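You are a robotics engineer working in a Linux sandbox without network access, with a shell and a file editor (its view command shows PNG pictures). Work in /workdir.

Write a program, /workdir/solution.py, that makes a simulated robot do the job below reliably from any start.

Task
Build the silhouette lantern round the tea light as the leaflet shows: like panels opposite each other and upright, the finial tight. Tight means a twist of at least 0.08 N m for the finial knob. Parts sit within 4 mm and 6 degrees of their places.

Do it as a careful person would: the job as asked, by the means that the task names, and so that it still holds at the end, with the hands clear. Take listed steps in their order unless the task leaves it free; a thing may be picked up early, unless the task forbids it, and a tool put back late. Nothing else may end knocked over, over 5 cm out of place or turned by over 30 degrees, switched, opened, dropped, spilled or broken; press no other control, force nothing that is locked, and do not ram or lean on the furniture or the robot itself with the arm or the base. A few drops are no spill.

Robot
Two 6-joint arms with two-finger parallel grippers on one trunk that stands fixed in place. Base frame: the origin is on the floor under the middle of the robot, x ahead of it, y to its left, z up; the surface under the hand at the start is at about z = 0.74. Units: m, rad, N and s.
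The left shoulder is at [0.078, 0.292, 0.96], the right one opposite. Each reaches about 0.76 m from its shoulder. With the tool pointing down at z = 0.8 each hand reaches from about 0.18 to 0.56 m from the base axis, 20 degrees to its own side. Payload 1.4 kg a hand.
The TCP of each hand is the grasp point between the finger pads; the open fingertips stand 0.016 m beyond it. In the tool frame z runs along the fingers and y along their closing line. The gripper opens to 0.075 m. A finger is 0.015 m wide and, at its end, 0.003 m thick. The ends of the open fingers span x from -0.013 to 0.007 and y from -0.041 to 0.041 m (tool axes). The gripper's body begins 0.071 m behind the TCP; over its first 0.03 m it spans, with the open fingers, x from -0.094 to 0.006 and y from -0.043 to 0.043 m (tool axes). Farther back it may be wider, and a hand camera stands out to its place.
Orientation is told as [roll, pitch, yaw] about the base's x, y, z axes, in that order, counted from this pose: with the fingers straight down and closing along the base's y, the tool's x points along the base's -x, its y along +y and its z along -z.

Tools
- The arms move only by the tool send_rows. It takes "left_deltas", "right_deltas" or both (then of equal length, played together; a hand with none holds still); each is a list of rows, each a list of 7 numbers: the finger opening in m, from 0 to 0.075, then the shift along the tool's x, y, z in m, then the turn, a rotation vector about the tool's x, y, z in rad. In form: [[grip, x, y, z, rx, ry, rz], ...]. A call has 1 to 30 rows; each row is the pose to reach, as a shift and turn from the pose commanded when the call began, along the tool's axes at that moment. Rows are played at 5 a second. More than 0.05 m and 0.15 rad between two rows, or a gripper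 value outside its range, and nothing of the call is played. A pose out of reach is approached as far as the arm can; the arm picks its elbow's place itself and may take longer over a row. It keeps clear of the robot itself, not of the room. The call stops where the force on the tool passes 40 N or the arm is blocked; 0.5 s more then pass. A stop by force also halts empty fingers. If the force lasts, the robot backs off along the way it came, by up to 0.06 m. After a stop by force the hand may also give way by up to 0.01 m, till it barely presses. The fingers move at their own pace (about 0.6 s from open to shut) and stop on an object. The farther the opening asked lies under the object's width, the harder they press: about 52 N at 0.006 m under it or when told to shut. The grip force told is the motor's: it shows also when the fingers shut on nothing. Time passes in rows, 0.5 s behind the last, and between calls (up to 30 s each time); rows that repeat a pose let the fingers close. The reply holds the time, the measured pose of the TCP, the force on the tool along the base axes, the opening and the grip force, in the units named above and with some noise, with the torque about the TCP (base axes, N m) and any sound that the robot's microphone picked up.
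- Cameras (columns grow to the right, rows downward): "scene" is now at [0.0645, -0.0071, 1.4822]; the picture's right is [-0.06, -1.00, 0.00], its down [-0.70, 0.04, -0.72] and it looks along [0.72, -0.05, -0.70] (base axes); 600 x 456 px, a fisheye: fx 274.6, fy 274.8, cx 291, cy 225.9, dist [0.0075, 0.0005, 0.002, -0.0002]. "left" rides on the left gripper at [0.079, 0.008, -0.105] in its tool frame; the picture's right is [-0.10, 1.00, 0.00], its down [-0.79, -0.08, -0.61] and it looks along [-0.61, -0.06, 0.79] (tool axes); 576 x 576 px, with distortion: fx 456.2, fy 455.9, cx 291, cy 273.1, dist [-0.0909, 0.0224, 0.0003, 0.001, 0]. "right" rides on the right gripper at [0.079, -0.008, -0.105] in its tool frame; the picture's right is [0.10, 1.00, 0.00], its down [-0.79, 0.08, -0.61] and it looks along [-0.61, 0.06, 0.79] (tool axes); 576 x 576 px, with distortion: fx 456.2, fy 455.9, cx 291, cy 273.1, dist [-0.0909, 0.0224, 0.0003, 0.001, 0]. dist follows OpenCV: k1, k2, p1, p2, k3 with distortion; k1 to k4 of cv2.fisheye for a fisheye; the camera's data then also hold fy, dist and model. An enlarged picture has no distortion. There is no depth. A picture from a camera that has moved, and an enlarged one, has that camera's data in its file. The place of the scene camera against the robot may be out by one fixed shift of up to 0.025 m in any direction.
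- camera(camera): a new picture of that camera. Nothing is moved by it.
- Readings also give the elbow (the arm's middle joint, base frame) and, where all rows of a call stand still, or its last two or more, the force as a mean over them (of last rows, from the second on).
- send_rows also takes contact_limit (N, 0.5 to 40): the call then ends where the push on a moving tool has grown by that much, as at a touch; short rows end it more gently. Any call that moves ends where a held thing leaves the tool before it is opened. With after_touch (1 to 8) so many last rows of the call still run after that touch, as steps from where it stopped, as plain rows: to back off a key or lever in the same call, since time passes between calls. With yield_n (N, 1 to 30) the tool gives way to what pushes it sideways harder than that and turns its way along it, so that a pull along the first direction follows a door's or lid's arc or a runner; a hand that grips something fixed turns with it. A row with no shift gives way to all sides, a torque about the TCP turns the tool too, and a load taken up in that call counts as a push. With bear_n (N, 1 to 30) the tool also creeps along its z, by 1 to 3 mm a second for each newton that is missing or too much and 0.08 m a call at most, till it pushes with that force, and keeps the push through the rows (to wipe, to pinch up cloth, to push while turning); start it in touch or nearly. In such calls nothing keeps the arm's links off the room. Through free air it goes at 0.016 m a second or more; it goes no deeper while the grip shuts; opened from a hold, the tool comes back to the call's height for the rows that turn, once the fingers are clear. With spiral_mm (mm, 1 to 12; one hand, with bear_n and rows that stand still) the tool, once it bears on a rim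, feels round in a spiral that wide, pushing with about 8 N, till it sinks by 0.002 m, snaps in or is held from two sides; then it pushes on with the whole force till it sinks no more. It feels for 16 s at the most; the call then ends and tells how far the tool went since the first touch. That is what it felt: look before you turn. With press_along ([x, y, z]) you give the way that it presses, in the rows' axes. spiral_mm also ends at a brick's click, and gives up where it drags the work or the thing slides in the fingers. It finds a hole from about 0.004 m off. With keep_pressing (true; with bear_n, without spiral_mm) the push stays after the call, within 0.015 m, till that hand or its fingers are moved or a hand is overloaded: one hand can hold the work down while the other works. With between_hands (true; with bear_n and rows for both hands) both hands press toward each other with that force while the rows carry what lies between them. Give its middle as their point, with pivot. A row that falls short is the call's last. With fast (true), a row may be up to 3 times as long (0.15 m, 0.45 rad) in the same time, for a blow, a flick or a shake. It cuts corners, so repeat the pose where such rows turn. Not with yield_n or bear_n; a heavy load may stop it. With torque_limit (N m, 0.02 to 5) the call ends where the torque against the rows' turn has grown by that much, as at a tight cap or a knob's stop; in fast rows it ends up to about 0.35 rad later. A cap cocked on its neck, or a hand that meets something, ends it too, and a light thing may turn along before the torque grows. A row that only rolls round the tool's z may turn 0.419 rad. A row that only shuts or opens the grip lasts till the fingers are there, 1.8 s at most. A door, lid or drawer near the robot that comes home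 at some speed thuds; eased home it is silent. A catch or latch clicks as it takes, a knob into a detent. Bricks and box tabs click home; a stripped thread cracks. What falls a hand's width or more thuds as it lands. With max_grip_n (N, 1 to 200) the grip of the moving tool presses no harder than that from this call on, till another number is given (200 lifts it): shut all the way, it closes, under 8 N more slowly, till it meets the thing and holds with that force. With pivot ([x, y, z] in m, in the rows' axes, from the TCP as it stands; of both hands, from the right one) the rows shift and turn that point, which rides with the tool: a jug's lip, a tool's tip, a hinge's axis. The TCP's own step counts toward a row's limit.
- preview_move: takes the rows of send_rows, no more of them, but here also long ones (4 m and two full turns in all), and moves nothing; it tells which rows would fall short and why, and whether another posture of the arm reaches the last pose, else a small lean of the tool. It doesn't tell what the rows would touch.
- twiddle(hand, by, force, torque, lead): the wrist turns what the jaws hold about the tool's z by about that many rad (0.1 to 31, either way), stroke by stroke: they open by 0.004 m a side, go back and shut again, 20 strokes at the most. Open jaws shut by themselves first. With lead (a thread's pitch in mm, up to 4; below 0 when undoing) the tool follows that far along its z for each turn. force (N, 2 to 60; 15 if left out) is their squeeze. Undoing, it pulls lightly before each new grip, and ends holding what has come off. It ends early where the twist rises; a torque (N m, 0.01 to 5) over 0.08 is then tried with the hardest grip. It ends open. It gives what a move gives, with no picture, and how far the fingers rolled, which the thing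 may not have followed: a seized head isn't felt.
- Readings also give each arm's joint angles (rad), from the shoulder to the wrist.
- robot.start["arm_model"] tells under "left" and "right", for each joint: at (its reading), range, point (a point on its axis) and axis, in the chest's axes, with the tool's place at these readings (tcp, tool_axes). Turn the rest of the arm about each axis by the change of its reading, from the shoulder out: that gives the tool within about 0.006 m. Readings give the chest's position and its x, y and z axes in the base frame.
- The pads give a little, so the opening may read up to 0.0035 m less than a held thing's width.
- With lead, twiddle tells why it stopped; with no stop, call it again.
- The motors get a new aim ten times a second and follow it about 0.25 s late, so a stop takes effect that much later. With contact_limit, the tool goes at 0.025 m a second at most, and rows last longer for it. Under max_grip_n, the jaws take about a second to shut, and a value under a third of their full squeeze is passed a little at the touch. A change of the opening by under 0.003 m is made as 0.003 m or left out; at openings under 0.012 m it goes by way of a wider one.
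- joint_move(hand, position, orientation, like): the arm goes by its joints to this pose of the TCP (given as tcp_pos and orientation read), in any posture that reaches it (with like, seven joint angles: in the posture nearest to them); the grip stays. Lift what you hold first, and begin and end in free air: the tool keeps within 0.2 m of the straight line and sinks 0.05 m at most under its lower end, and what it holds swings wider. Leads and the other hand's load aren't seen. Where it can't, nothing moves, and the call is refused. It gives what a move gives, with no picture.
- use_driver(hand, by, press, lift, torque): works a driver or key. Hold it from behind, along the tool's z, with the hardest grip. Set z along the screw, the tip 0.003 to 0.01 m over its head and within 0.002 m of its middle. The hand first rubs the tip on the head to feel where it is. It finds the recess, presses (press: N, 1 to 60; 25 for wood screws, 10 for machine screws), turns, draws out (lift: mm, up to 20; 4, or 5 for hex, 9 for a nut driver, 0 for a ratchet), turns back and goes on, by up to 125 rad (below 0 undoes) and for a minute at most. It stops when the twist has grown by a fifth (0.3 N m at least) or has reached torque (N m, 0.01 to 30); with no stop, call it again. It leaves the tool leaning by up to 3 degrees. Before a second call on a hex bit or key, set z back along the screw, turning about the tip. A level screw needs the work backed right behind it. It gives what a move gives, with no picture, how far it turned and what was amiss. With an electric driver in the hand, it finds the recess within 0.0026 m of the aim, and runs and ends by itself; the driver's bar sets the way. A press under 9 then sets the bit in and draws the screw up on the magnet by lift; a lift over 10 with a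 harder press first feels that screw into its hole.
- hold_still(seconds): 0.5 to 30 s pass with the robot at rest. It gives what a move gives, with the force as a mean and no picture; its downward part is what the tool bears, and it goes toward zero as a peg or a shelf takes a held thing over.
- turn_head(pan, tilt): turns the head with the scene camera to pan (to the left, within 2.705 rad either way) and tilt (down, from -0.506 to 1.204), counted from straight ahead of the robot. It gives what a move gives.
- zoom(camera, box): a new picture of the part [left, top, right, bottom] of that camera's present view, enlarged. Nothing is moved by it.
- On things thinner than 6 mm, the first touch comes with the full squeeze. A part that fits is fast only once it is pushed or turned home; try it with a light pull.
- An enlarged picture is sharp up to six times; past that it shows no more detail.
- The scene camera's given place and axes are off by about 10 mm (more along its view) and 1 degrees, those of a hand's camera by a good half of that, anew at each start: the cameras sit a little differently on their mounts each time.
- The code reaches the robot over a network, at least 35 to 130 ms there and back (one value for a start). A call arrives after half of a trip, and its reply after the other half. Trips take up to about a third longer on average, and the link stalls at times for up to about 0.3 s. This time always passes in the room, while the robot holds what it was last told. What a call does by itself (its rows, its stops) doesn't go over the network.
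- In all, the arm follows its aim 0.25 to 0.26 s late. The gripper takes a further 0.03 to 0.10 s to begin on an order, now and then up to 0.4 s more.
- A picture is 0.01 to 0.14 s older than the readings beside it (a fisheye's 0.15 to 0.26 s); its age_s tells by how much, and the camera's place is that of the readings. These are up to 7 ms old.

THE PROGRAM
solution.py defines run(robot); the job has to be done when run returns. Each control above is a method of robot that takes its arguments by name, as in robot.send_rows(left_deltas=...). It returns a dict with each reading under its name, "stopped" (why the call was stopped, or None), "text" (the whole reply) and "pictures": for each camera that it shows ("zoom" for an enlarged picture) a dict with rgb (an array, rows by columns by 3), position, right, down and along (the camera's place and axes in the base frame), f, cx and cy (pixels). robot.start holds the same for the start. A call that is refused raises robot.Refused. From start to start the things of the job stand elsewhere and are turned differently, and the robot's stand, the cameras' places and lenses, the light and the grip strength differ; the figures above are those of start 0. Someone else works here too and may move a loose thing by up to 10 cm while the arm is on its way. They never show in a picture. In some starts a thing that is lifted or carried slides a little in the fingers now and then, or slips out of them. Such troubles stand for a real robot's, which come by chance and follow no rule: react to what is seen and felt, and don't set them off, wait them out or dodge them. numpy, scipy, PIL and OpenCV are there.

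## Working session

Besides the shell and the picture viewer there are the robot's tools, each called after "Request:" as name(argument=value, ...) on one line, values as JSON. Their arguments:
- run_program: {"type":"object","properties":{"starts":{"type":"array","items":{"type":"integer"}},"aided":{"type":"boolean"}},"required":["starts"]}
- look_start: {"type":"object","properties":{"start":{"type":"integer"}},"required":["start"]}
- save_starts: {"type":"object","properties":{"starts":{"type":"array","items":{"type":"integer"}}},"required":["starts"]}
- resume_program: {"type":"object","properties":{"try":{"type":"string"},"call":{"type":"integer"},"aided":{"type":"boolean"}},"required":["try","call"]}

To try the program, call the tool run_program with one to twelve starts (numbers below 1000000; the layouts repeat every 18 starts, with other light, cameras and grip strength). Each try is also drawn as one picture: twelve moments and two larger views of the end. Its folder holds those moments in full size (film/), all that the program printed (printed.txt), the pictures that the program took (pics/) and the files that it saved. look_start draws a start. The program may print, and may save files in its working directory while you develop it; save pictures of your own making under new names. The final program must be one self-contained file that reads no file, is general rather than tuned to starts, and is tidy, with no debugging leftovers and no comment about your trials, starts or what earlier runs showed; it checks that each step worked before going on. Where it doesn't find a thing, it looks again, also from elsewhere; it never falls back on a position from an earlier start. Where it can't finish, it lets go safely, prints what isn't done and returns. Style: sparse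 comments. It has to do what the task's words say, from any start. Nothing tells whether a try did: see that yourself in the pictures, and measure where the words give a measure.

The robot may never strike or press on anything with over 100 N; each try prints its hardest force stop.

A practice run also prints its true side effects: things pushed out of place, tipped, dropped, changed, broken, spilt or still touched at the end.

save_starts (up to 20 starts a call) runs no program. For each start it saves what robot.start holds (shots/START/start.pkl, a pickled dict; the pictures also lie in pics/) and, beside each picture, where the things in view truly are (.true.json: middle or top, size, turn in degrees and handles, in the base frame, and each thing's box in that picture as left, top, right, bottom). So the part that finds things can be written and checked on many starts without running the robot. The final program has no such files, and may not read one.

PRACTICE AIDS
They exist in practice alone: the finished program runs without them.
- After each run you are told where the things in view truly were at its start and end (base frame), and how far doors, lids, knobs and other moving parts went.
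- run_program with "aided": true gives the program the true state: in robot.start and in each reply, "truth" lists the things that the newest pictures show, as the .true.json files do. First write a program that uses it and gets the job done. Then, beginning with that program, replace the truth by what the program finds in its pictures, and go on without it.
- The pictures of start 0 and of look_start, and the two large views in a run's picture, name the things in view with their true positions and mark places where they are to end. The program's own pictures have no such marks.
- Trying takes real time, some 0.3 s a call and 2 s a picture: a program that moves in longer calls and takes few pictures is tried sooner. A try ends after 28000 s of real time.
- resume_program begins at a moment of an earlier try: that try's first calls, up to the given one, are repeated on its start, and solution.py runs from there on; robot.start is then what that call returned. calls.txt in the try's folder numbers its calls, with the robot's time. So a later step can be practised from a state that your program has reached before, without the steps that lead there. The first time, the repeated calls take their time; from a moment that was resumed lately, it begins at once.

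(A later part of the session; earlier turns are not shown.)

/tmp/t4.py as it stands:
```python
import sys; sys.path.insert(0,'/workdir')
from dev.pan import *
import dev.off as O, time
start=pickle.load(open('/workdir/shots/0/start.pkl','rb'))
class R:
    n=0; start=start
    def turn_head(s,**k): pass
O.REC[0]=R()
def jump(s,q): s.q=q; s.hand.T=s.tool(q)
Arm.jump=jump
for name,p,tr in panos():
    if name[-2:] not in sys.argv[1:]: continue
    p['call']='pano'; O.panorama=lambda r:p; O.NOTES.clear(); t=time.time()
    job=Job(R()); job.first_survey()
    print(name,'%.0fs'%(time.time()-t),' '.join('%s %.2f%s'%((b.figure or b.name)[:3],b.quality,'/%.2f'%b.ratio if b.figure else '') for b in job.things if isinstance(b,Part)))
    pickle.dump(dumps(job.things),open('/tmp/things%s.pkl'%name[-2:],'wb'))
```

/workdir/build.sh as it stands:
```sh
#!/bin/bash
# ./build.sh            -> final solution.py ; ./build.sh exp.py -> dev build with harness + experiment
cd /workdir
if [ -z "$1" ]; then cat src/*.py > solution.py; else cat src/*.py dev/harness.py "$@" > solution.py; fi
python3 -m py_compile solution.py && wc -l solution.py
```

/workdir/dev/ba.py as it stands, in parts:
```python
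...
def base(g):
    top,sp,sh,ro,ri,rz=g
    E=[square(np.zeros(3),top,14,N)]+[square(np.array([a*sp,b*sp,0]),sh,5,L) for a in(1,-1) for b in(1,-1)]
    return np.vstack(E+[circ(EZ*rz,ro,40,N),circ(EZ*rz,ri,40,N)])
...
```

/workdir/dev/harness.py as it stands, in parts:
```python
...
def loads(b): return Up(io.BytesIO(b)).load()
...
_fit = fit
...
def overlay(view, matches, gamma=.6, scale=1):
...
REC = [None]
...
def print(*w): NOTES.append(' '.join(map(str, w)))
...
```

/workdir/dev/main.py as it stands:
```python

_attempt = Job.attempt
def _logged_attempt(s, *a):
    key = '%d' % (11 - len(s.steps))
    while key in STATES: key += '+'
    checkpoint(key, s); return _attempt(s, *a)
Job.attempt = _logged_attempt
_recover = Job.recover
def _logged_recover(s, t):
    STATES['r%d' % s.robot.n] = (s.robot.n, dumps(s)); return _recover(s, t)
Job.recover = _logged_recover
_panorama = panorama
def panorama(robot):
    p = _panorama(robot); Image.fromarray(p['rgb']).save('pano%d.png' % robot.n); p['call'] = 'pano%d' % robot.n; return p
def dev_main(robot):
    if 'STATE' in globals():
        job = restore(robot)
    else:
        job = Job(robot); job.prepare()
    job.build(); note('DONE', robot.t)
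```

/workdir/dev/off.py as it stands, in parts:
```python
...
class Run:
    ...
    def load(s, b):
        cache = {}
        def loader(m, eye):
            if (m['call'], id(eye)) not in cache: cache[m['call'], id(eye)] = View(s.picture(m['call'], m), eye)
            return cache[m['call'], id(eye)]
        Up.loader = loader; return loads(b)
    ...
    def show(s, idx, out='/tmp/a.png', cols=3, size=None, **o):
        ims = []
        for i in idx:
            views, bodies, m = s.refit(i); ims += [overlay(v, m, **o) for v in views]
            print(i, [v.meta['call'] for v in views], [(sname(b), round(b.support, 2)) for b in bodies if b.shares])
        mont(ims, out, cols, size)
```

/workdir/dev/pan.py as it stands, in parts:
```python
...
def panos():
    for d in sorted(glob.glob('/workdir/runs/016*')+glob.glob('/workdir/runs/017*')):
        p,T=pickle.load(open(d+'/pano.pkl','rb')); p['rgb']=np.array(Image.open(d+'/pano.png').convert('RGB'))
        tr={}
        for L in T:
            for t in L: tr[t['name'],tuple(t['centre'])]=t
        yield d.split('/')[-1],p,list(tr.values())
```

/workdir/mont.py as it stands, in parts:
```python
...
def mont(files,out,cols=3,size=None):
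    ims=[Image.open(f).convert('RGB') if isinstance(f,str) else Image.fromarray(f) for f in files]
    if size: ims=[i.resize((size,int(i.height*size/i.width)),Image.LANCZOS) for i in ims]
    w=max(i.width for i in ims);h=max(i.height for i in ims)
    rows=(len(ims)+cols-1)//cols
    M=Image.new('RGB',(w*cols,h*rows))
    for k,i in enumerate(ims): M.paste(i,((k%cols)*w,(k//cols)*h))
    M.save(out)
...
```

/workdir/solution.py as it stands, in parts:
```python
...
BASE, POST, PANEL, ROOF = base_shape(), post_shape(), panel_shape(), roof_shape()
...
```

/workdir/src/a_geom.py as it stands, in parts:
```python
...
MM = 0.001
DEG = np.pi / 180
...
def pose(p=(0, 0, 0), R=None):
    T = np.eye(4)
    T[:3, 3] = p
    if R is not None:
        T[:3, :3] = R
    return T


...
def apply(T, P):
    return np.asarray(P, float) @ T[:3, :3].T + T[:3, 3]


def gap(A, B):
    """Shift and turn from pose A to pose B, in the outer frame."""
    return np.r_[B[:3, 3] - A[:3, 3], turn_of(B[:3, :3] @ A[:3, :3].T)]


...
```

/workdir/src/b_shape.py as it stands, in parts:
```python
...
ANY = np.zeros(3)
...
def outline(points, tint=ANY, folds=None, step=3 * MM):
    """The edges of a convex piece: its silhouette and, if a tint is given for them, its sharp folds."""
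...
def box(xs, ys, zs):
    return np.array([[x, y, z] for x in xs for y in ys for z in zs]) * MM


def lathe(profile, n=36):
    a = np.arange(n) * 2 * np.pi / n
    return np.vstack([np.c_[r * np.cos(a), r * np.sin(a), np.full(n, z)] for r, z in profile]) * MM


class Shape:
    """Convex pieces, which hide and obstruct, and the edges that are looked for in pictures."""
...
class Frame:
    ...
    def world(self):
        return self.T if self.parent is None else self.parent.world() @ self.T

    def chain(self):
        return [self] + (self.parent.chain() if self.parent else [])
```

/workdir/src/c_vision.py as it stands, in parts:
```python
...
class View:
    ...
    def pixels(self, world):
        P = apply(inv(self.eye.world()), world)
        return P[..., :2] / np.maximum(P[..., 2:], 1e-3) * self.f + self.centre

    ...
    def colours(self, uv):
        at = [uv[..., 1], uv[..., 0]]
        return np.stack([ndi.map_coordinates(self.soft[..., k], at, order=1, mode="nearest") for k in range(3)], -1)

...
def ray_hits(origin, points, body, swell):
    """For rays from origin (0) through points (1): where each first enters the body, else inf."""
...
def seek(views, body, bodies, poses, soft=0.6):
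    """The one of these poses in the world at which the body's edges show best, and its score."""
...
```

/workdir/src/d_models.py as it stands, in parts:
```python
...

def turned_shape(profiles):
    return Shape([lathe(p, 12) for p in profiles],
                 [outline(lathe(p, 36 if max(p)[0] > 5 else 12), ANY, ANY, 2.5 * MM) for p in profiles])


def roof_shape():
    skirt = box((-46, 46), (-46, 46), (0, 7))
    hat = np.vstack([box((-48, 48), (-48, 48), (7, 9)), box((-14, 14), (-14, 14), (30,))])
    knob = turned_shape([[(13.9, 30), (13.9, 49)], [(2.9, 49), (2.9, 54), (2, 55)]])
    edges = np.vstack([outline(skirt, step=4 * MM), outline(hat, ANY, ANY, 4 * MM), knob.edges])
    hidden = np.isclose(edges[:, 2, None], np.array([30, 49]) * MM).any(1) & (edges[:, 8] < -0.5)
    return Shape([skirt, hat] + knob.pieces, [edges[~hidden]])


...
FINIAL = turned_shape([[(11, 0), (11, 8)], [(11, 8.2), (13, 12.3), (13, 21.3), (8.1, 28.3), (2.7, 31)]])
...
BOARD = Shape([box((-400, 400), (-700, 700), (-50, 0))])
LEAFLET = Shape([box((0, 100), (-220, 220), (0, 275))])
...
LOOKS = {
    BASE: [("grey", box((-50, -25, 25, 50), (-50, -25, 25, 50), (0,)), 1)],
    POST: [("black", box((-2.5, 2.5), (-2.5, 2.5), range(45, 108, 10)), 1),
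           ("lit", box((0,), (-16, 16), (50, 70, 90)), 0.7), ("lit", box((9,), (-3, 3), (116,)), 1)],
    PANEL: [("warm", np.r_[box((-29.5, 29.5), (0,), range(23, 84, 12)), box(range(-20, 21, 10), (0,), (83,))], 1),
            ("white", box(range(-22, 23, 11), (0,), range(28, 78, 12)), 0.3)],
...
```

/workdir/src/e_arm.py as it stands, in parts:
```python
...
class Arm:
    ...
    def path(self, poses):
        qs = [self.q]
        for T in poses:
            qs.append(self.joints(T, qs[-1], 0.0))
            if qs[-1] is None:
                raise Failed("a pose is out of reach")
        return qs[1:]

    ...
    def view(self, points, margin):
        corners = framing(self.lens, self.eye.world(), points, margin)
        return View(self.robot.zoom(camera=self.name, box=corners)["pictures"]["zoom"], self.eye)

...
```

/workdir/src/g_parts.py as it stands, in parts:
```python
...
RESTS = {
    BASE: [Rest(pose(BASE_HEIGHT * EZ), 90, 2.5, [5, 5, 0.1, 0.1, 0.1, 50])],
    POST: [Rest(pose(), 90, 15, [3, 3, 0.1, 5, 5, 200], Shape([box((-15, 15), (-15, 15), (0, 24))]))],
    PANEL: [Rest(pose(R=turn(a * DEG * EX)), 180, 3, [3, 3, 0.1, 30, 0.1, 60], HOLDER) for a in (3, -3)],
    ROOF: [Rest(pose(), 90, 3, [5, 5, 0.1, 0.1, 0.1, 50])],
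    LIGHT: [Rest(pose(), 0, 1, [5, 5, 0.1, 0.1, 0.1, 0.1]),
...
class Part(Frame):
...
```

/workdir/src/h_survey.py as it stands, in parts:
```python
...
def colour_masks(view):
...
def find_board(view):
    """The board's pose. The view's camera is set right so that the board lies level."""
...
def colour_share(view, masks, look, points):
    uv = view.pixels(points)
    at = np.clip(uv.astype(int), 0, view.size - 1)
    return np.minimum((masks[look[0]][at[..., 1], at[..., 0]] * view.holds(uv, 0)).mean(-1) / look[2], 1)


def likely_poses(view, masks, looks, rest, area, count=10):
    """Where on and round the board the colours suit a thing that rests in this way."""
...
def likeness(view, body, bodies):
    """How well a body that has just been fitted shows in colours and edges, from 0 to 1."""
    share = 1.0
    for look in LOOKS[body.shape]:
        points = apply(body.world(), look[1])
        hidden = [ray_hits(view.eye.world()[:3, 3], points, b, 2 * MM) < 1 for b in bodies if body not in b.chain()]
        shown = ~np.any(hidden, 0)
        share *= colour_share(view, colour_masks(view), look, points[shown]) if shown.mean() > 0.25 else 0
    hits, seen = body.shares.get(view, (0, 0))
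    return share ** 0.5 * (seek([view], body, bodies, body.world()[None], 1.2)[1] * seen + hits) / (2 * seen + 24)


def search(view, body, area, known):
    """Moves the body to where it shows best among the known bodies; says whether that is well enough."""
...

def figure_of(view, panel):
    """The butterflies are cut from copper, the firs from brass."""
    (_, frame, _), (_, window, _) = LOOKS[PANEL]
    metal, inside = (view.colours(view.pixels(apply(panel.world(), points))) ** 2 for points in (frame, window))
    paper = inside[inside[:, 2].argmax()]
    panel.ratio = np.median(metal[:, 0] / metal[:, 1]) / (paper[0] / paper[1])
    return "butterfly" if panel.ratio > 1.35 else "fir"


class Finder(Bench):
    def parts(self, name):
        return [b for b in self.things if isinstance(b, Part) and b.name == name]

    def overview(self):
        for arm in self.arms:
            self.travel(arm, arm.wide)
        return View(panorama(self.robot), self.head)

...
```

```bash
cd /workdir && cat > /tmp/t3.py <<'EOF'
import sys; sys.path.insert(0,'/workdir')
from dev.pan import *
ims=[]
for name,p,tr in panos():
    if name[-2:] not in ('31','20','29'): continue
    v=View(p); board=find_board(v); things=loads(pickle.load(open('/tmp/things%s.pkl'%name[-2:],'rb')))
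    for b in things:
        if b.shape is PANEL:
            x,z=np.meshgrid(np.arange(-33,33,.4),np.arange(86,0,-.4)); c=v.colours(v.pixels(apply(b.T,np.stack([x,0*x,z],-1)*MM)))**2
            c[(abs(x%10)<.4)|(abs(z%10)<.4)]=(0,0,255); ims.append(c.clip(0,255).astype(np.uint8))
    f=[t for t in tr if 'finial' in t['name']][0]; c=v.pixels(np.array(f['centre'])).astype(int); print(f['centre'])
    ims.append(v.rgb[max(c[1]-107,0):c[1]+107,c[0]-82:c[0]+82])
mont(ims,'/tmp/a.png',5,250)
EOF
python3 /tmp/t3.py
```

```text
[0.487, 0.244, 0.764]
[0.54, 0.232, 0.764]
[0.431, 0.297, 0.764]
```

View /tmp/a.png

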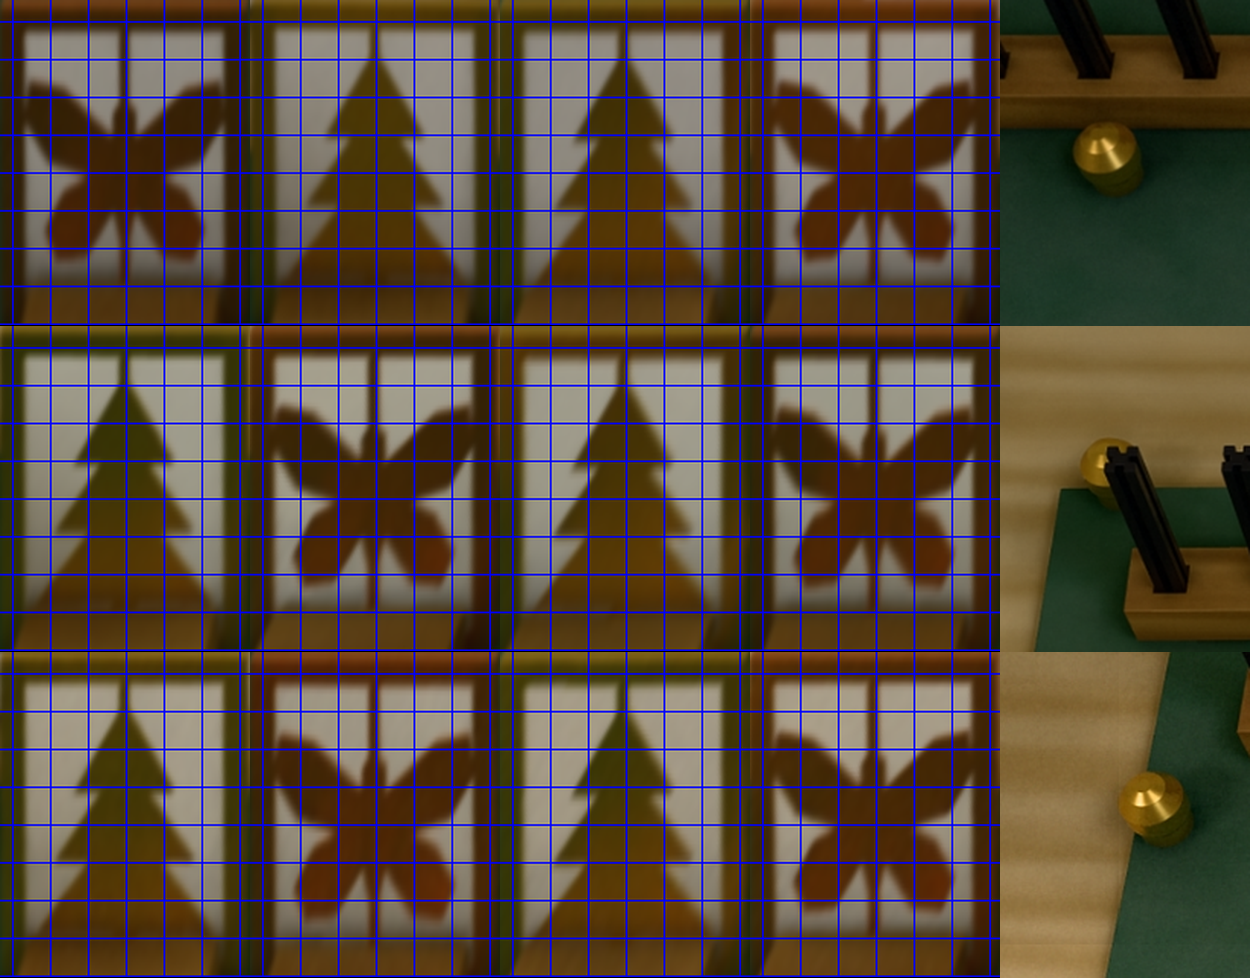

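```bash
cd /workdir && python3 - <<'EOF'
s=open('src/h_survey.py').read()
a=s.index("def figure_of("); b=s.index("class Finder")
s=s[:a]+'''def figure_of(view, panel):
    """A butterfly's wings cover what is bare paper beside a fir."""
    paper, metal, wings = (np.median(view.colours(view.pixels(apply(panel.world(), box(xs, (0,), zs))))[:, 2])
                           for xs, zs in (((-15, 15), (70, 74)), ((-3, 3), (40, 44)), ((-20, -17, 17, 20), (53, 56))))
    panel.ratio = (wings - metal) / (paper - metal)
    return "fir" if 2 * wings > paper + metal else "butterfly"


'''+s[b:]
s=s.replace('''    share = 1.0
    for look in LOOKS[body.shape]:
        points = apply(body.world(), look[1])
        hidden = [ray_hits(view.eye.world()[:3, 3], points, b, 2 * MM) < 1 for b in bodies if body not in b.chain()]
        shown = ~np.any(hidden, 0)
        share *= colour_share(view, colour_masks(view), look, points[shown]) if shown.mean() > 0.25 else 0
''','''    look = LOOKS[body.shape][0]
    points = apply(body.world(), look[1])
    shown = np.all([ray_hits(view.eye.world()[:3, 3], points, b, 2 * MM) > 1 for b in bodies if body not in b.chain()], 0)
    share = colour_share(view, colour_masks(view), look, points[shown]) if shown.mean() > 0.25 else 0
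''')
open('src/h_survey.py','w').write(s)
s=open('src/d_models.py').read()
s=s.replace('("lit", box((9,), (-3, 3), (116,)), 1)]','("lit", box((-3, 3), (-3, 3), (122, 128)), 0.7)]')
open('src/d_models.py','w').write(s)
s=open('/tmp/t4.py').read()
s=s.replace("O.REC[0]=R()","O.REC[0]=R(); O.note=lambda *a:None").replace("'/%.2f'%b.ratio if b.figure else '')","'/%.1f'%b.ratio if b.figure else '/%.0f'%(gap(job.base.T,b.T)[0]*1000) if b.name=='post' else '')")
open('/tmp/t4.py','w').write(s)
EOF
cat > /tmp/t3.py <<'EOF'
import sys; sys.path.insert(0,'/workdir')
from dev.pan import *
import dev.off as O
for name,p,tr in panos():
    if name[-2:] not in ('31',): continue
    v=View(p); board=find_board(v); things=loads(pickle.load(open('/tmp/things%s.pkl'%name[-2:],'rb')))
    lf=things[3]; known=[b for b in things if b.shape not in (BOARD,LEAFLET)]
    lk=O.likeness
    def spy(view,body,bodies):
        q=lk(view,body,bodies); print(round(q,2),body.shares.get(view),gap(things[0].T,body.T)[:2]*1000); return q
    O.likeness=spy
    b=Part('finial',np.eye(4)); print([gap(things[0].T,T)[:2]*1000 for T in likely_poses(v,colour_masks(v),LOOKS[FINIAL],RESTS[FINIAL][0],(board,lf.T),30) if T[1,3]>.28]); search(v,b,(board,lf.T),known)
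EOF
python3 /tmp/t3.py
```

```text
[array([  9.66, 320.78])]
0.36 (np.int64(70), 181) [  1.58 319.11]
0.3 (np.int64(62), 181) [ 14.71 323.  ]
0.36 (np.int64(79), 181) [ 15.05 322.22]
0.34 (np.int64(50), 143) [ -10.21 -164.71]
0.32 (np.int64(42), 123) [  83.64 -163.38]
0.35 (np.int64(52), 145) [  -9.75 -138.16]
0.31 (np.int64(43), 132) [  -8.62 -264.67]
0.39 (np.int64(53), 132) [  83.39 -136.41]
0.0 (np.int64(50), 110) [  -6.15 -236.69]
0.36 (np.int64(69), 182) [  1.46 319.09]
```

```bash
cd /workdir && cat >> /tmp/t3.py <<'EOF'
    ims=[]
    for xy in ((9,320),(1.6,319),(8,317)):
        b.T=things[0].T@pose(np.array([*xy,-26])*MM); s0=seek([v],b,known,b.T[None],1.2)[1]; b.spread=np.array([5,5,.1,.1,.1,.1])*MM
        m=O._fit([v],known+[b],.002,[(v,b)]); print(s0,b.shares[v],gap(things[0].T,b.T)[:2]*1000)
        c=v.pixels(b.T[:3,3]).astype(int)*6; ims.append(overlay(v,m,scale=6)[c[1]-300:c[1]+150,c[0]-280:c[0]+170])
mont(ims,'/tmp/a.png',3)
EOF
python3 /tmp/t3.py | tail -3
```

```text
0.488786322282752 (np.int64(145), 181) [  8.88 318.52]
0.535898101236446 (np.int64(63), 182) [  1.19 319.  ]
0.5124125714045658 (np.int64(145), 181) [  8.88 318.52]
```

View /tmp/a.png

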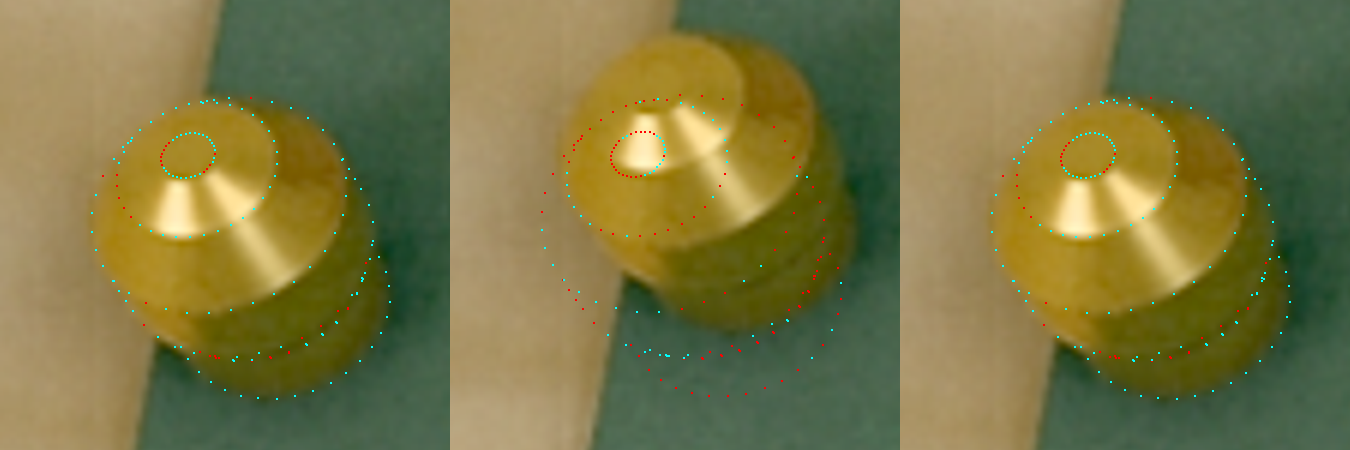

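```bash
cd /workdir && python3 - <<'EOF'
s=open('src/d_models.py').read()
a=s.index("def turned_shape"); b=s.index("def roof_shape")
s=s[:a]+'''def turned_shape(profiles):
    edges = []
    for profile in profiles:
        wide = max(profile)[0] > 5
        E = outline(lathe(profile, 36 if wide else 12), ANY, ANY, 2.5 * MM)
        crowded = wide & (np.hypot(E[:, 0], E[:, 1]) < 4 * MM) & (np.arctan2(E[:, 1], E[:, 0]) % (40 * DEG) > 10 * DEG)
        edges.append(E[~crowded])
    return Shape([lathe(p, 12) for p in profiles], edges)


'''+s[b:]
open('src/d_models.py','w').write(s)
EOF
(python3 /tmp/t4.py 18 21 22 23 28 30 > /tmp/o1 &  python3 /tmp/t4.py 19 25 29 20 31 32; wait; cat /tmp/o1) | cut -c10-; ./build.sh dev/main.py
```

```text
19 35s roo 0.70 pos 0.75/56 pos 0.69/56 pos 0.68/56 pos 0.67/56 but 0.84/-0.0 fir 0.83/0.9 but 0.78/0.0 fir 0.77/1.0 tea 0.58 fin 0.73
20 34s roo 0.65 pos 0.73/56 pos 0.71/56 pos 0.70/56 pos 0.66/56 but 0.84/-0.0 fir 0.81/1.0 fir 0.79/1.0 but 0.71/-0.0 tea 0.58 fin 0.59
25 32s roo 0.73 pos 0.76/55 pos 0.74/55 pos 0.74/55 pos 0.73/55 fir 0.78/1.0 fir 0.77/1.0 but 0.76/0.0 but 0.76/-0.0 tea 0.58 fin 0.63
29 33s roo 0.66 pos 0.75/55 pos 0.75/54 pos 0.74/55 pos 0.63/54 fir 0.83/1.0 but 0.77/-0.0 fir 0.76/1.0 but 0.76/0.0 tea 0.60 fin 0.57
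31 30s roo 0.74 pos 0.74/55 pos 0.73/55 pos 0.70/55 pos 0.68/55 fir 0.80/1.0 but 0.78/0.0 fir 0.77/1.0 but 0.76/0.0 tea 0.62 fin 0.58
32 31s roo 0.72 pos 0.74/56 pos 0.70/56 pos 0.70/56 pos 0.68/56 fir 0.83/1.0 fir 0.80/1.0 but 0.78/-0.0 but 0.77/0.0 tea 0.58 fin 0.69
18 36s roo 0.71 pos 0.73/55 pos 0.70/55 pos 0.69/54 pos 0.67/55 fir 0.84/1.0 but 0.82/0.0 but 0.78/-0.0 fir 0.77/1.0 tea 0.60 fin 0.68
21 34s roo 0.71 pos 0.71/55 pos 0.71/55 pos 0.71/55 pos 0.70/55 fir 0.84/1.0 but 0.84/-0.0 but 0.83/-0.0 fir 0.78/1.0 tea 0.59 fin 0.73
22 33s roo 0.73 pos 0.74/55 pos 0.74/56 pos 0.70/56 pos 0.68/55 fir 0.78/1.0 fir 0.77/1.0 but 0.77/-0.0 but 0.76/-0.0 tea 0.54 fin 0.68
23 32s roo 0.76 pos 0.73/56 pos 0.71/56 pos 0.71/56 pos 0.71/56 fir 0.85/1.0 but 0.84/-0.0 but 0.83/-0.0 fir 0.79/1.0 tea 0.60 fin 0.73
28 30s roo 0.64 pos 0.75/56 pos 0.74/56 pos 0.73/56 pos 0.72/56 fir 0.81/1.0 but 0.77/-0.0 fir 0.77/1.0 but 0.75/0.0 tea 0.60 fin 0.66
30 29s roo 0.74 pos 0.74/55 pos 0.74/55 pos 0.73/55 pos 0.73/55 fir 0.78/1.0 but 0.78/-0.0 fir 0.76/1.0 but 0.74/0.0 tea 0.60 fin 0.69
1943 solution.py
```

Request:
run_program(starts=[38,39])

```text
start 38: the program ran to its end; ended at 976 s after 648 calls; force stops 0; side effects: none; picture: runs/018_start38/film.png
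truly, at the start (base frame, m): battery tea light middle [0.358, 0.041, 0.766], turned -167.0 degrees; corner post middle [0.527, 0.298, 0.803], turned -90.0 degrees; corner post middle [0.527, 0.253, 0.803], turned -90.0 degrees; corner post middle [0.527, 0.208, 0.803], turned -90.0 degrees; corner post middle [0.527, 0.163, 0.803], turned -90.0 degrees; fir tree panel middle [0.555, -0.12, 0.792], turned -90.0 degrees; butterfly panel middle [0.555, -0.22, 0.792], turned -90.0 degrees; fir tree panel middle [0.465, -0.22, 0.792], turned -90.0 degrees; butterfly panel middle [0.465, -0.12, 0.792], turned -90.0 degrees; lantern roof middle [0.376, -0.211, 0.776], turned 66.0 degrees; finial knob middle [0.487, 0.244, 0.764], turned -68.0 degrees; pendant box middle [0.472, -0.66, 0.749], turned -86.0 degrees
truly, at the end (base frame, m): corner post middle [0.508, -0.006, 0.809], turned -90.0 degrees; corner post middle [0.508, 0.066, 0.809], turned -90.0 degrees; corner post middle [0.436, -0.006, 0.809], turned -90.0 degrees; corner post middle [0.436, 0.066, 0.809], turned 90.0 degrees; fir tree panel middle [0.508, 0.03, 0.818], turned -90.0 degrees; butterfly panel middle [0.553, -0.22, 0.792], turned -90.0 degrees; fir tree panel middle [0.436, 0.03, 0.818], turned -90.0 degrees; butterfly panel middle [0.463, -0.12, 0.792], turned -90.0 degrees; lantern roof middle [0.376, -0.211, 0.776], turned 66.0 degrees; finial knob middle [0.487, 0.244, 0.764], turned -68.0 degrees; pendant box middle [0.472, -0.66, 0.749], turned -86.0 degrees
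^^^^^^^^^
  File "solution.py", line 1459, in take
    arm, R, grip, use = self.plan(part, uses)
                        ~~~~~~~~~^^^^^^^^^^^^
  File "solution.py", line 1185, in plan
    raise Failed("no way to take and place the " + part.name)
<run_path>.Failed: no way to take and place the panel

start 39: the program ran to its end; ended at 48 s after 25 calls; force stops 0; side effects: none; picture: runs/018_start39/film.png
truly, at the start (base frame, m): battery tea light middle [0.337, 0.4, 0.766], turned -70.0 degrees; corner post middle [0.427, 0.348, 0.803], turned -90.0 degrees; corner post middle [0.427, 0.303, 0.803], turned -90.0 degrees; corner post middle [0.427, 0.258, 0.803], turned -90.0 degrees; corner post middle [0.427, 0.213, 0.803], turned -90.0 degrees; fir tree panel middle [0.455, -0.07, 0.792], turned -90.0 degrees; butterfly panel middle [0.455, -0.17, 0.792], turned -90.0 degrees; fir tree panel middle [0.365, -0.17, 0.792], turned -90.0 degrees; butterfly panel middle [0.365, -0.07, 0.792], turned -90.0 degrees; lantern roof middle [0.28, -0.055, 0.776], turned -179.0 degrees; finial knob middle [0.263, 0.059, 0.764], turned -65.0 degrees; pendant box middle [0.372, -0.61, 0.749], turned -86.0 degrees; lantern base middle [0.372, 0.08, 0.765], turned -90.0 degrees; green job board middle [0.342, 0.08, 0.756], turned -90.0 degrees; wax tin middle [0.462, -0.61, 0.748], turned -90.0 degrees; lantern leaflet middle [0.638, 0.052, 0.873], turned -99.0 degrees
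truly, at the end (base frame, m): battery tea light middle [0.337, 0.4, 0.766], turned -70.0 degrees; corner post middle [0.427, 0.348, 0.803], turned -90.0 degrees; corner post middle [0.427, 0.303, 0.803], turned -90.0 degrees; corner post middle [0.427, 0.258, 0.803], turned -90.0 degrees; corner post middle [0.427, 0.213, 0.803], turned -90.0 degrees; fir tree panel middle [0.455, -0.07, 0.792], turned -90.0 degrees; butterfly panel middle [0.455, -0.17, 0.792], turned -90.0 degrees; fir tree panel middle [0.365, -0.17, 0.792], turned -90.0 degrees; butterfly panel middle [0.365, -0.07, 0.792], turned -90.0 degrees; lantern roof middle [0.28, -0.055, 0.776], turned -179.0 degrees; finial knob middle [0.263, 0.059, 0.764], turned -65.0 degrees; pendant box middle [0.372, -0.61, 0.749], turned -86.0 degrees; wax tin middle [0.462, -0.61, 0.748], turned -90.0 degrees; green job board middle [0.342, 0.08, 0.756], turned -90.0 degrees; lantern base middle [0.372, 0.08, 0.765], turned -90.0 degrees
e "solution.py", line 1942, in dev_main
    job = Job(robot); job.prepare()
                      ~~~~~~~~~~~^^
  File "solution.py", line 1757, in prepare
    raise Failed("the %s hand's camera doesn't show its fingers" % arm.name)
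<run_path>.Failed: the left hand's camera doesn't show its fingers
```

```bash
cd /workdir && grep -v found runs/018_start38/notes.txt | cut -c1-190 | head -120; grep -v found runs/018_start39/notes.txt | head -8 | cut -c1-200; python3 -c "
from dev.off import *
r=Run('018_start39'); r.show(range(len(r.fits))[:3],cols=3,size=450)"
```

```text
  12 f0 base 0.82 [477.6  33.6 775.1   0.   -0.    0.3] leaflet [170.4 -78.2 -35.1   7.5 261.8 -57.5]
  44 f15 tuned 6 0.0033 [ -4.1   2.2  16.2 -19.3  -0.3 -65.3   3.8   0.1   4.6   3.5   1.   -2.    1.5  -1.    1.1]
  62 f24 tuned 6 0.0039 [ 10.8  -1.9   5.5  49.1  67.7 -11.2  15.3   9.3  -1.5   2.6  -0.7  -1.3   3.2  -0.7   0. ]
## checkpoint 0 call 62 t 152.9
  65 f25 spot tea light 0.58 [-0.8 -0.2  0.6  0.8 -1.  -0. ]
  69 f25 take left 0.0 [ 0.7  0.2 -0.3  0.7 -2.4 -1.7] 0.0363
  73 f26 watch 51 0.69 0.98
  75 f28 slid? 0.63 0.65 [  0.6  -0.    0.   -0.  -25.   -0. ]
  82 f31 line up [ 1.9 -0.5  0.2] [ -3.  -15.4  -3.3] 0.57
  87 f33 line up [ 0.5 -0.6  2.6] [-8.5 -7.   1.4] 0.56
  94 f35 line up [ 1.3 -0.2  1. ] [-2.5  1.8  1.5] 0.58
  97 f37 light down [-0.7  0.6  0.6 10.5  4.6  1. ]
 102 f39 confirm tea light 0.48 [-0.1  0.2 -0.2 10.4 -1.5 -0. ]
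## checkpoint 1 call 102 t 209.8
 105 f40 spot post 0.77 [-2.3  1.3  0.3  7.4 -3.1  0.2]
 108 f40 take left 20.0 [ 1.2  0.8  1.6  0.  -8.2  0.9] 0.0115
 112 f41 watch 15 0.55 0.95
 121 f45 line up [-1.   0.2 -4.1] [ 4.3  4.3 -4. ] 0.84
 126 f47 line up [ 0.8 -1.2  1.9] [-1.3 -2.7 -3.8] 0.74
 132 f49 corner [-0.8 -0.1 -3.9] [ 171.9 -174.3   -0.7] 0.81
 136 f51 down [  0.4   0.4 -20.2] [ 0.8 18.9  2.5] 0.77
 141 f53 confirm post 0.9 [ 0.2 -0.4  0.5 -4.2 -3.9  0. ]
## checkpoint 2 call 141 t 260.3
 144 f54 spot post 0.77 [-0.9  0.3 -0.3 -1.3 -9.3 -0.9]
 150 f54 take left 10.0 [-1.9  0.2 -1.1 -0.   5.3  1.9] 0.0115
 154 f55 watch 38 0.48 0.93
 159 f59 line up [ 0.6  0.8 -2.1] [4.9 6.9 2.3] 0.84
 165 f61 corner [-0.   0.3 -1.4] [ 169.3 -176.    -2.2] 0.87
 169 f63 down [4.6 9.3 0.8] [-30.    0.9  -7.8] 0.89
 177 f67 line up [ 1.4 -0.8 -0.7] [-0.8 -1.1 -1.1] 0.81
 183 f69 corner [ 0.1  0.4 -1.1] [ 172.  -177.9    2.3] 0.85
 187 f71 down [  1.8  -0.1 -18.4] [ 3.  -2.2  0.9] 0.85
 192 f73 confirm post 0.97 [-0.3  0.   0.4 -0.   2.8  0. ]
## checkpoint 3 call 192 t 327.3
 195 f74 spot post 0.79 [-0.5 -0.4 -0.3 -4.  -9.  -0.9]
 198 f74 take left 10.0 [-1.1 -0.3  0.3 -3.9  9.5  0.2] 0.0115
 203 f75 watch 14 0.46 0.87
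 211 f79 line up [ 0.   1.5 -1.3] [2.5 2.7 0.5] 0.79
 217 f81 corner [7.5 9.3 0.8] [ 146.4 -148.4    1. ] 0.85
 225 f85 line up [0.57 0.89 0.2 ] [4.1 2.4 0.9] 0.74
 231 f87 corner [ 0.   0.3 -1.3] [ 174.4 -175.8    0.1] 0.84
 235 f89 down [  0.1   0.1 -19.6] [1.7 3.2 2.2] 0.93
 240 f91 confirm post 0.91 [ 0.   0.   0.3 -0.9 -1.4  0. ]
## checkpoint 4 call 240 t 393.0
 243 f92 spot post 0.82 [-2.9  4.1  0.  11.6 -0.  -0.3]
 247 f92 take left 0.0 [ 0.5 -1.2 -0.1 -0.2 -0.4 -1.3] 0.0115
 252 f93 watch 12 0.62 0.95
 257 f97 line up [-0.4 -1.6  0.3] [-5.1  2.5 -0.1] 0.86
 263 f99 corner [-0.5 -0.3 -4. ] [178.8 181.   -2. ] 0.88
 267 f101 down [  0.1  -0.1 -19.3] [ 2.6 -2.9  2.2] 0.92
 272 f103 confirm post 0.92 [ 0.2  0.   0.5  2.4 -3.   0. ]
## checkpoint 5 call 272 t 442.3
 276 f104 spot panel 0.89 [  0.5   0.3  -0.1 -66.5  -0.    8.3]
 280 f104 take right 40.0 [ 0.3 -0.2 -1.3  2.3 -0.8  0.3] 0.0014
 286 f105 watch 139 0.27 0.93
 293 f109 line up [ 0.9 -2.1 -2.1] [-2.8  1.3 -0.7] 0.76
 298 f111 line up [-0.2 -0.  -1.5] [-2.   1.9  3.1] 0.79
 302 f113 hook [-34.    0.6  77.1] tops [-35.   -0.4] [38.4 -0.1] [0.74 0.88 0.95]
 306 f115 centre [-33.8   1.9  72.9] tops [-35.7  -0.1] [38.8 -1.8] [0.78 0.9  0.93]
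 310 f117 centre [-32.1  -1.1  79.9] tops [-36.2   0.8] [35.6  0.4] [0.77 0.87 0.96]
 313 f119 half [-33.4   1.5  46.3] tops [-35.8   0.4] [36.7  0.2] [0.77 0.9  0.95]
 321 f123 confirm panel 0.94 [ 0.4 -0.   0.4 -0.5  1.2 -0. ]
## checkpoint 6 call 321 t 513.8
 324 f124 spot panel 0.88 [  2.4  -0.   -0.1 -63.6  -0.3   4.7]
 330 f124 take right 20.0 [ 0.1 -0.9  0.7 -0.5 -1.4 -2.1] 0.0014
 335 f125 watch 92 0.39 0.88
 342 f129 line up [-2.  -1.3 -4.3] [-4.7  6.8  3.1] 0.78
 345 f131 line up [-0.   0.3  1.2] [ 2.4  1.7 -0.6] 0.77
 349 f133 hook [-32.1   0.8  79.8] tops [-37.6  -0.8] [35.5 -1.5] [0.8  0.75 0.96]
 353 f135 hook [-35.5  -2.4  82.3] tops [-34.4   0.8] [38.4  1.5] [0.74 0.69 0.96]
 357 f137 centre [-32.1  -1.   82.7] tops [-36.2   0.5] [38.5  0.9] [0.79 0.91 0.94]
 361 f139 centre [-33.3   0.8  72.1] tops [-35.5  -0.3] [36.6 -0.6] [0.81 0.9  0.96]
 364 f141 half [-34.9   0.5  48.5] tops [-36.7  -0.2] [37.7 -0.5] [0.84 0.94 0.97]
 371 f145 line up [-0.84 -0.89 -0.29] [ 0.7  6.5 -0. ] 0.8
 375 f147 hook [-34.8  -0.6  79.8] tops [-35.1   0.2] [38.3  1. ] [0.77 0.9  0.97]
 379 f149 centre [-32.6   0.1  78.9] tops [-38.8  -0.4] [35.9 -0.3] [0.8  0.39 0.93]
 389 f153 line up [-0.04 -0.19  0.9 ] [ 2.1  3.  -1.3] 0.78
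 393 f155 hook [-31.5   1.5  78.7] tops [-38.   -1.9] [35.3 -1.9] [0.77 0.9  0.97]
 397 f157 hook [-35.   -1.6  80.3] tops [-35.   -0.5] [38.3  1.5] [0.76 0.92 0.96]
 401 f159 centre [-32.1  -3.3  79.8] tops [-37.1   0.2] [37.6  3.6] [0.8 0.9 0.7]
 405 f161 centre [-34.    2.8  71. ] tops [-36.3  -7.2] [37.1 -7.6] [0.77 0.3  0.96]
 412 f165 line up [ 0.2  1.  -1.4] [-1.6 -4.8  2.1] 0.78
 416 f167 hook [-35.   -1.5  81.3] tops [-36.4  -3.2] [38.1  1.7] [0.74 0.64 0.96]
 423 f171 line up [ 0.4  0.9 -1.2] [-2.5 -6.   1.9] 0.77
 427 f173 hook [-32.2   3.2  81.1] tops [-40.1  -8.3] [35.4 -3.6] [0.77 0.66 0.95]
 434 f177 line up [ 0.7 -0.6 -2. ] [ 3.7 -1.4 -3.3] 0.77
 438 f179 hook [-32.4   3.5  81.9] tops [-40.1  -8.6] [35.4 -3.9] [0.78 0.67 0.97]
 439 f179 TROUBLE the panel doesn't go into its grooves
 452 f179 base moved 0.6 [-0.38 -0.01 -0.07 -0.    0.02 -0.45]
## checkpoint 6+ call 452 t 682.7
 457 f180 watch 93 0.38 0.91
 463 f184 slid? 0.64 0.74 [ 0. -0.  3.  0.  0.  0.]
 463 f184 line up [ 0.48 -0.62 -0.13] [-0.2 -1.7  2.5] 0.66
 467 f186 hook [-35.7  -1.5  82.8] tops [-37.2  -4.1] [38.4  1.5] [0.76 0.69 0.96]
 471 f188 hook [-36.1  -3.   84. ] tops [-34.7  -0. ] [38.7  3.1] [0.75 0.92 0.97]
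 475 f190 centre [-33.1  -5.   80. ] tops [-38.3   1.3] [38.5  5.1] [0.78 0.59 0.94]
 483 f194 line up [0.1 1.6 0.1] [ 1.  -0.8  3.9] 0.78
 486 f196 line up [ 0.05  0.47 -0.44] [ 7.  -2.7  2.8] 0.77
 490 f198 hook [-32.5  -0.2  82.8] tops [-38.   -0.8] [35.4 -0.2] [0.78 0.91 0.97]
 494 f200 hook [-35.    0.   81.2] tops [-35.1  -0.4] [38.2 -0.3] [0.78 0.91 0.97]
 498 f202 centre [-31.9   0.8  77.7] tops [-39.5  -1.6] [35.6 -0.7] [0.81 0.34 0.96]
 506 f206 line up [0.26 0.06 0.56] [3.3 1.9 1. ] 0.77
 510 f208 hook [-34.4  -1.2  78.2] tops [-35.1   0.4] [38.3  1.4] [0.75 0.9  0.96]
 514 f210 centre [-32.8  -2.9  75.3] tops [-38.5  -0.1] [38.9  2.9] [0.77 0.39 0.89]
 525 f214 line up [-1.5  0.2  1.8] [-2.4  2.9  5.3] 0.78
 529 f216 hook [-32.    0.7  80.4] tops [-38.1  -1.2] [35.4 -1. ] [0.78 0.89 0.97]
 533 f218 hook [-34.8  -0.3  80.5] tops [-35.1  -0.5] [38.2 -0.1] [0.78 0.9  0.97]
 537 f220 centre [-32.5  -2.3  77. ] tops [-38.6   0.1] [38.7  2.4] [0.74 0.35 0.88]
 545 f224 line up [ 1.1  0.5 -1.1] [0.8 2.7 0.5] 0.74
 549 f226 hook [-35.1   0.1  81. ] tops [-35.1  -0.5] [38.4 -0.4] [0.79 0.9  0.97]
 553 f228 centre [-32.5  -1.8  77.5] tops [-39.1   0. ] [38.7  1.9] [0.75 0.38 0.86]
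 560 f232 line up [ 0.5 -0.3  3.2] [ 3.9  0.4 -0.4] 0.79
 566 f234 line up [-0.9 -0.4 -2.9] [-1.3 -0.3  5.5] 0.8
 570 f236 hook [-35.1  -0.7  80.7] tops [-35.2   0. ] [38.2  0.6] [0.78 0.91 0.97]
 574 f238 centre [-29.6  -1.6  76.8] tops [-42.3  -1.6] [35.8  0.2] [0.79 0.43 0.82]
 575 f238 TROUBLE the panel doesn't go into its grooves
 588 f238 base moved 0.58 [-0.4 -0.2 -0.1 -0.   0.  -3.2]
## checkpoint 6++ call 588 t 872.7
 593 f239 watch 91 0.39 0.9
 598 f243 line up [-0.6 -3.2 -3. ] [-1.8  9.5 -4.8] 0.79
  12 f0 base 0.87 [369.7  90.8 775.1   0.   -0.    1.9] leaflet [ 179.5   10.7  -35.1   20.1  261.3 -156.7]
Traceback (most recent call last):
  File "solution.py", line 1880, in run
    dev_main(rec)
    ~~~~~~~~^^^^^
  File "solution.py", line 1942, in dev_main
    job = Job(robot); job.prepare()
                      ~~~~~~~~~~~^^
0 [16, 19] [('finger_shape', np.float64(0.77)), ('finger_shape', np.float64(0.58))]
1 [16, 19] [('finger_shape', np.float64(0.77)), ('finger_shape', np.float64(0.57))]
2 [16, 19] [('finger_shape', np.float64(0.77)), ('finger_shape', np.float64(0.58))]
```

View /tmp/a.png

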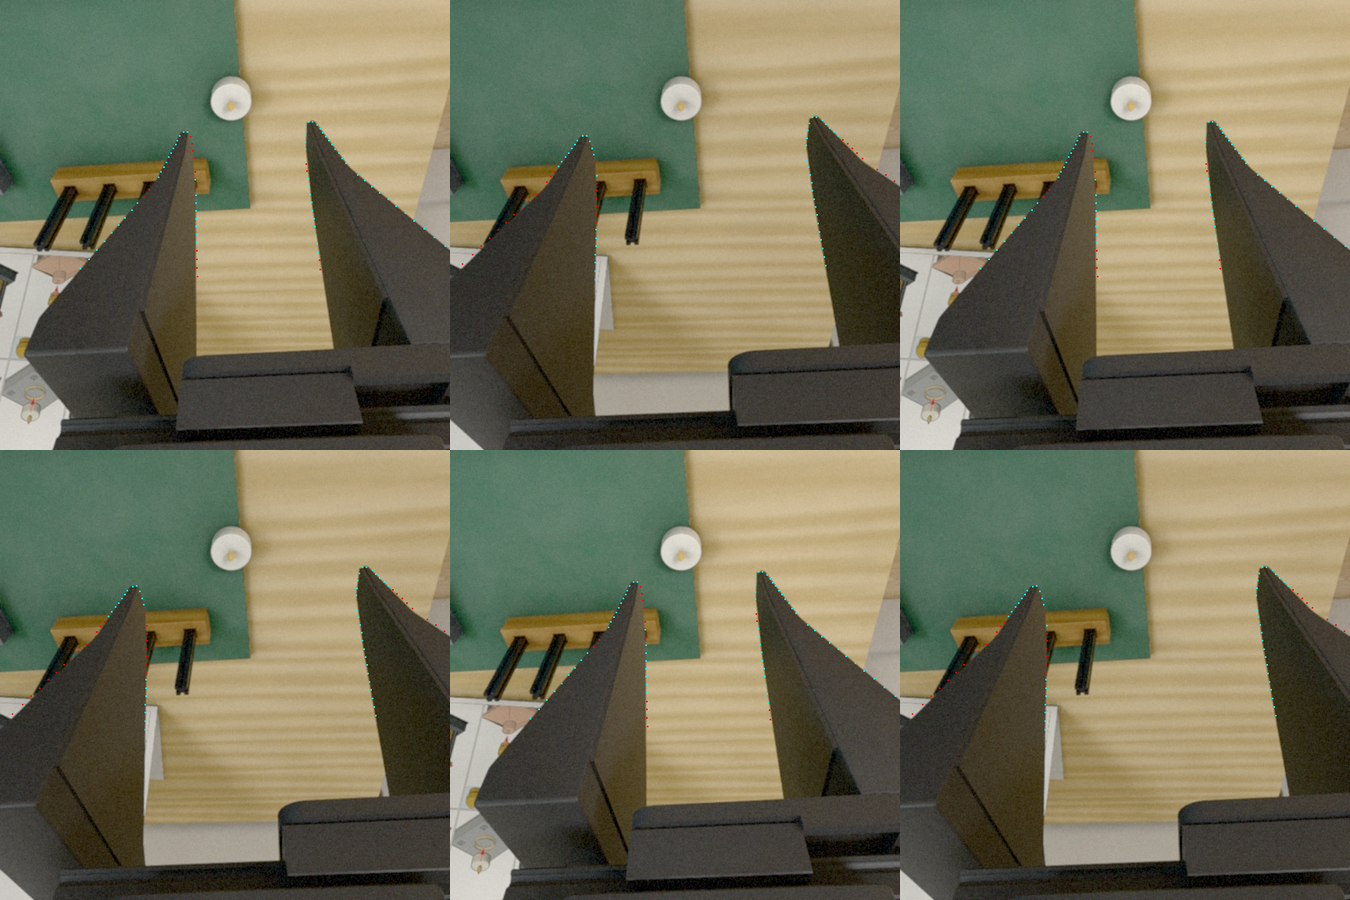

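```bash
cd /workdir && tail -22 runs/018_start38/notes.txt | head -14 | cut -c1-150; python3 -c "
from dev.off import *
r=Run('018_start38'); r.show([207,209,219],cols=2,size=700)"
```

```text
    job.build(); note('DONE', robot.t)
    ~~~~~~~~~^^
  File "solution.py", line 1782, in build
    self.attempt(*self.steps[0])
    ~~~~~~~~~~~~^^^^^^^^^^^^^^^^
  File "solution.py", line 1929, in _logged_attempt
    checkpoint(key, s); return _attempt(s, *a)
                               ~~~~~~~~^^^^^^^
  File "solution.py", line 1768, in attempt
    getattr(self, method)(min(self.loose(name, figure), key=order), *place)
    ~~~~~~~~~~~~~~~~~~~~~^^^^^^^^^^^^^^^^^^^^^^^^^^^^^^^^^^^^^^^^^^^^^^^^^^
  File "solution.py", line 1572, in fit_panel
    arm, slot = self.take(panel, panel_uses(self.base.T, side))
                ~~~~~~~~~^^^^^^^^^^^^^^^^^^^^^^^^^^^^^^^^^^^^^^
207 [509, 510] [('BASE', np.float64(0.9)), ('POST', np.float64(0.96)), ('POST', np.float64(0.9)), ('PANEL', np.float64(0.75))]
209 [513, 514] [('BASE', np.float64(0.9)), ('POST', np.float64(0.89)), ('POST', np.float64(0.39)), ('PANEL', np.float64(0.77))]
219 [536, 537] [('BASE', np.float64(0.9)), ('POST', np.float64(0.88)), ('POST', np.float64(0.35)), ('PANEL', np.float64(0.74))]
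```

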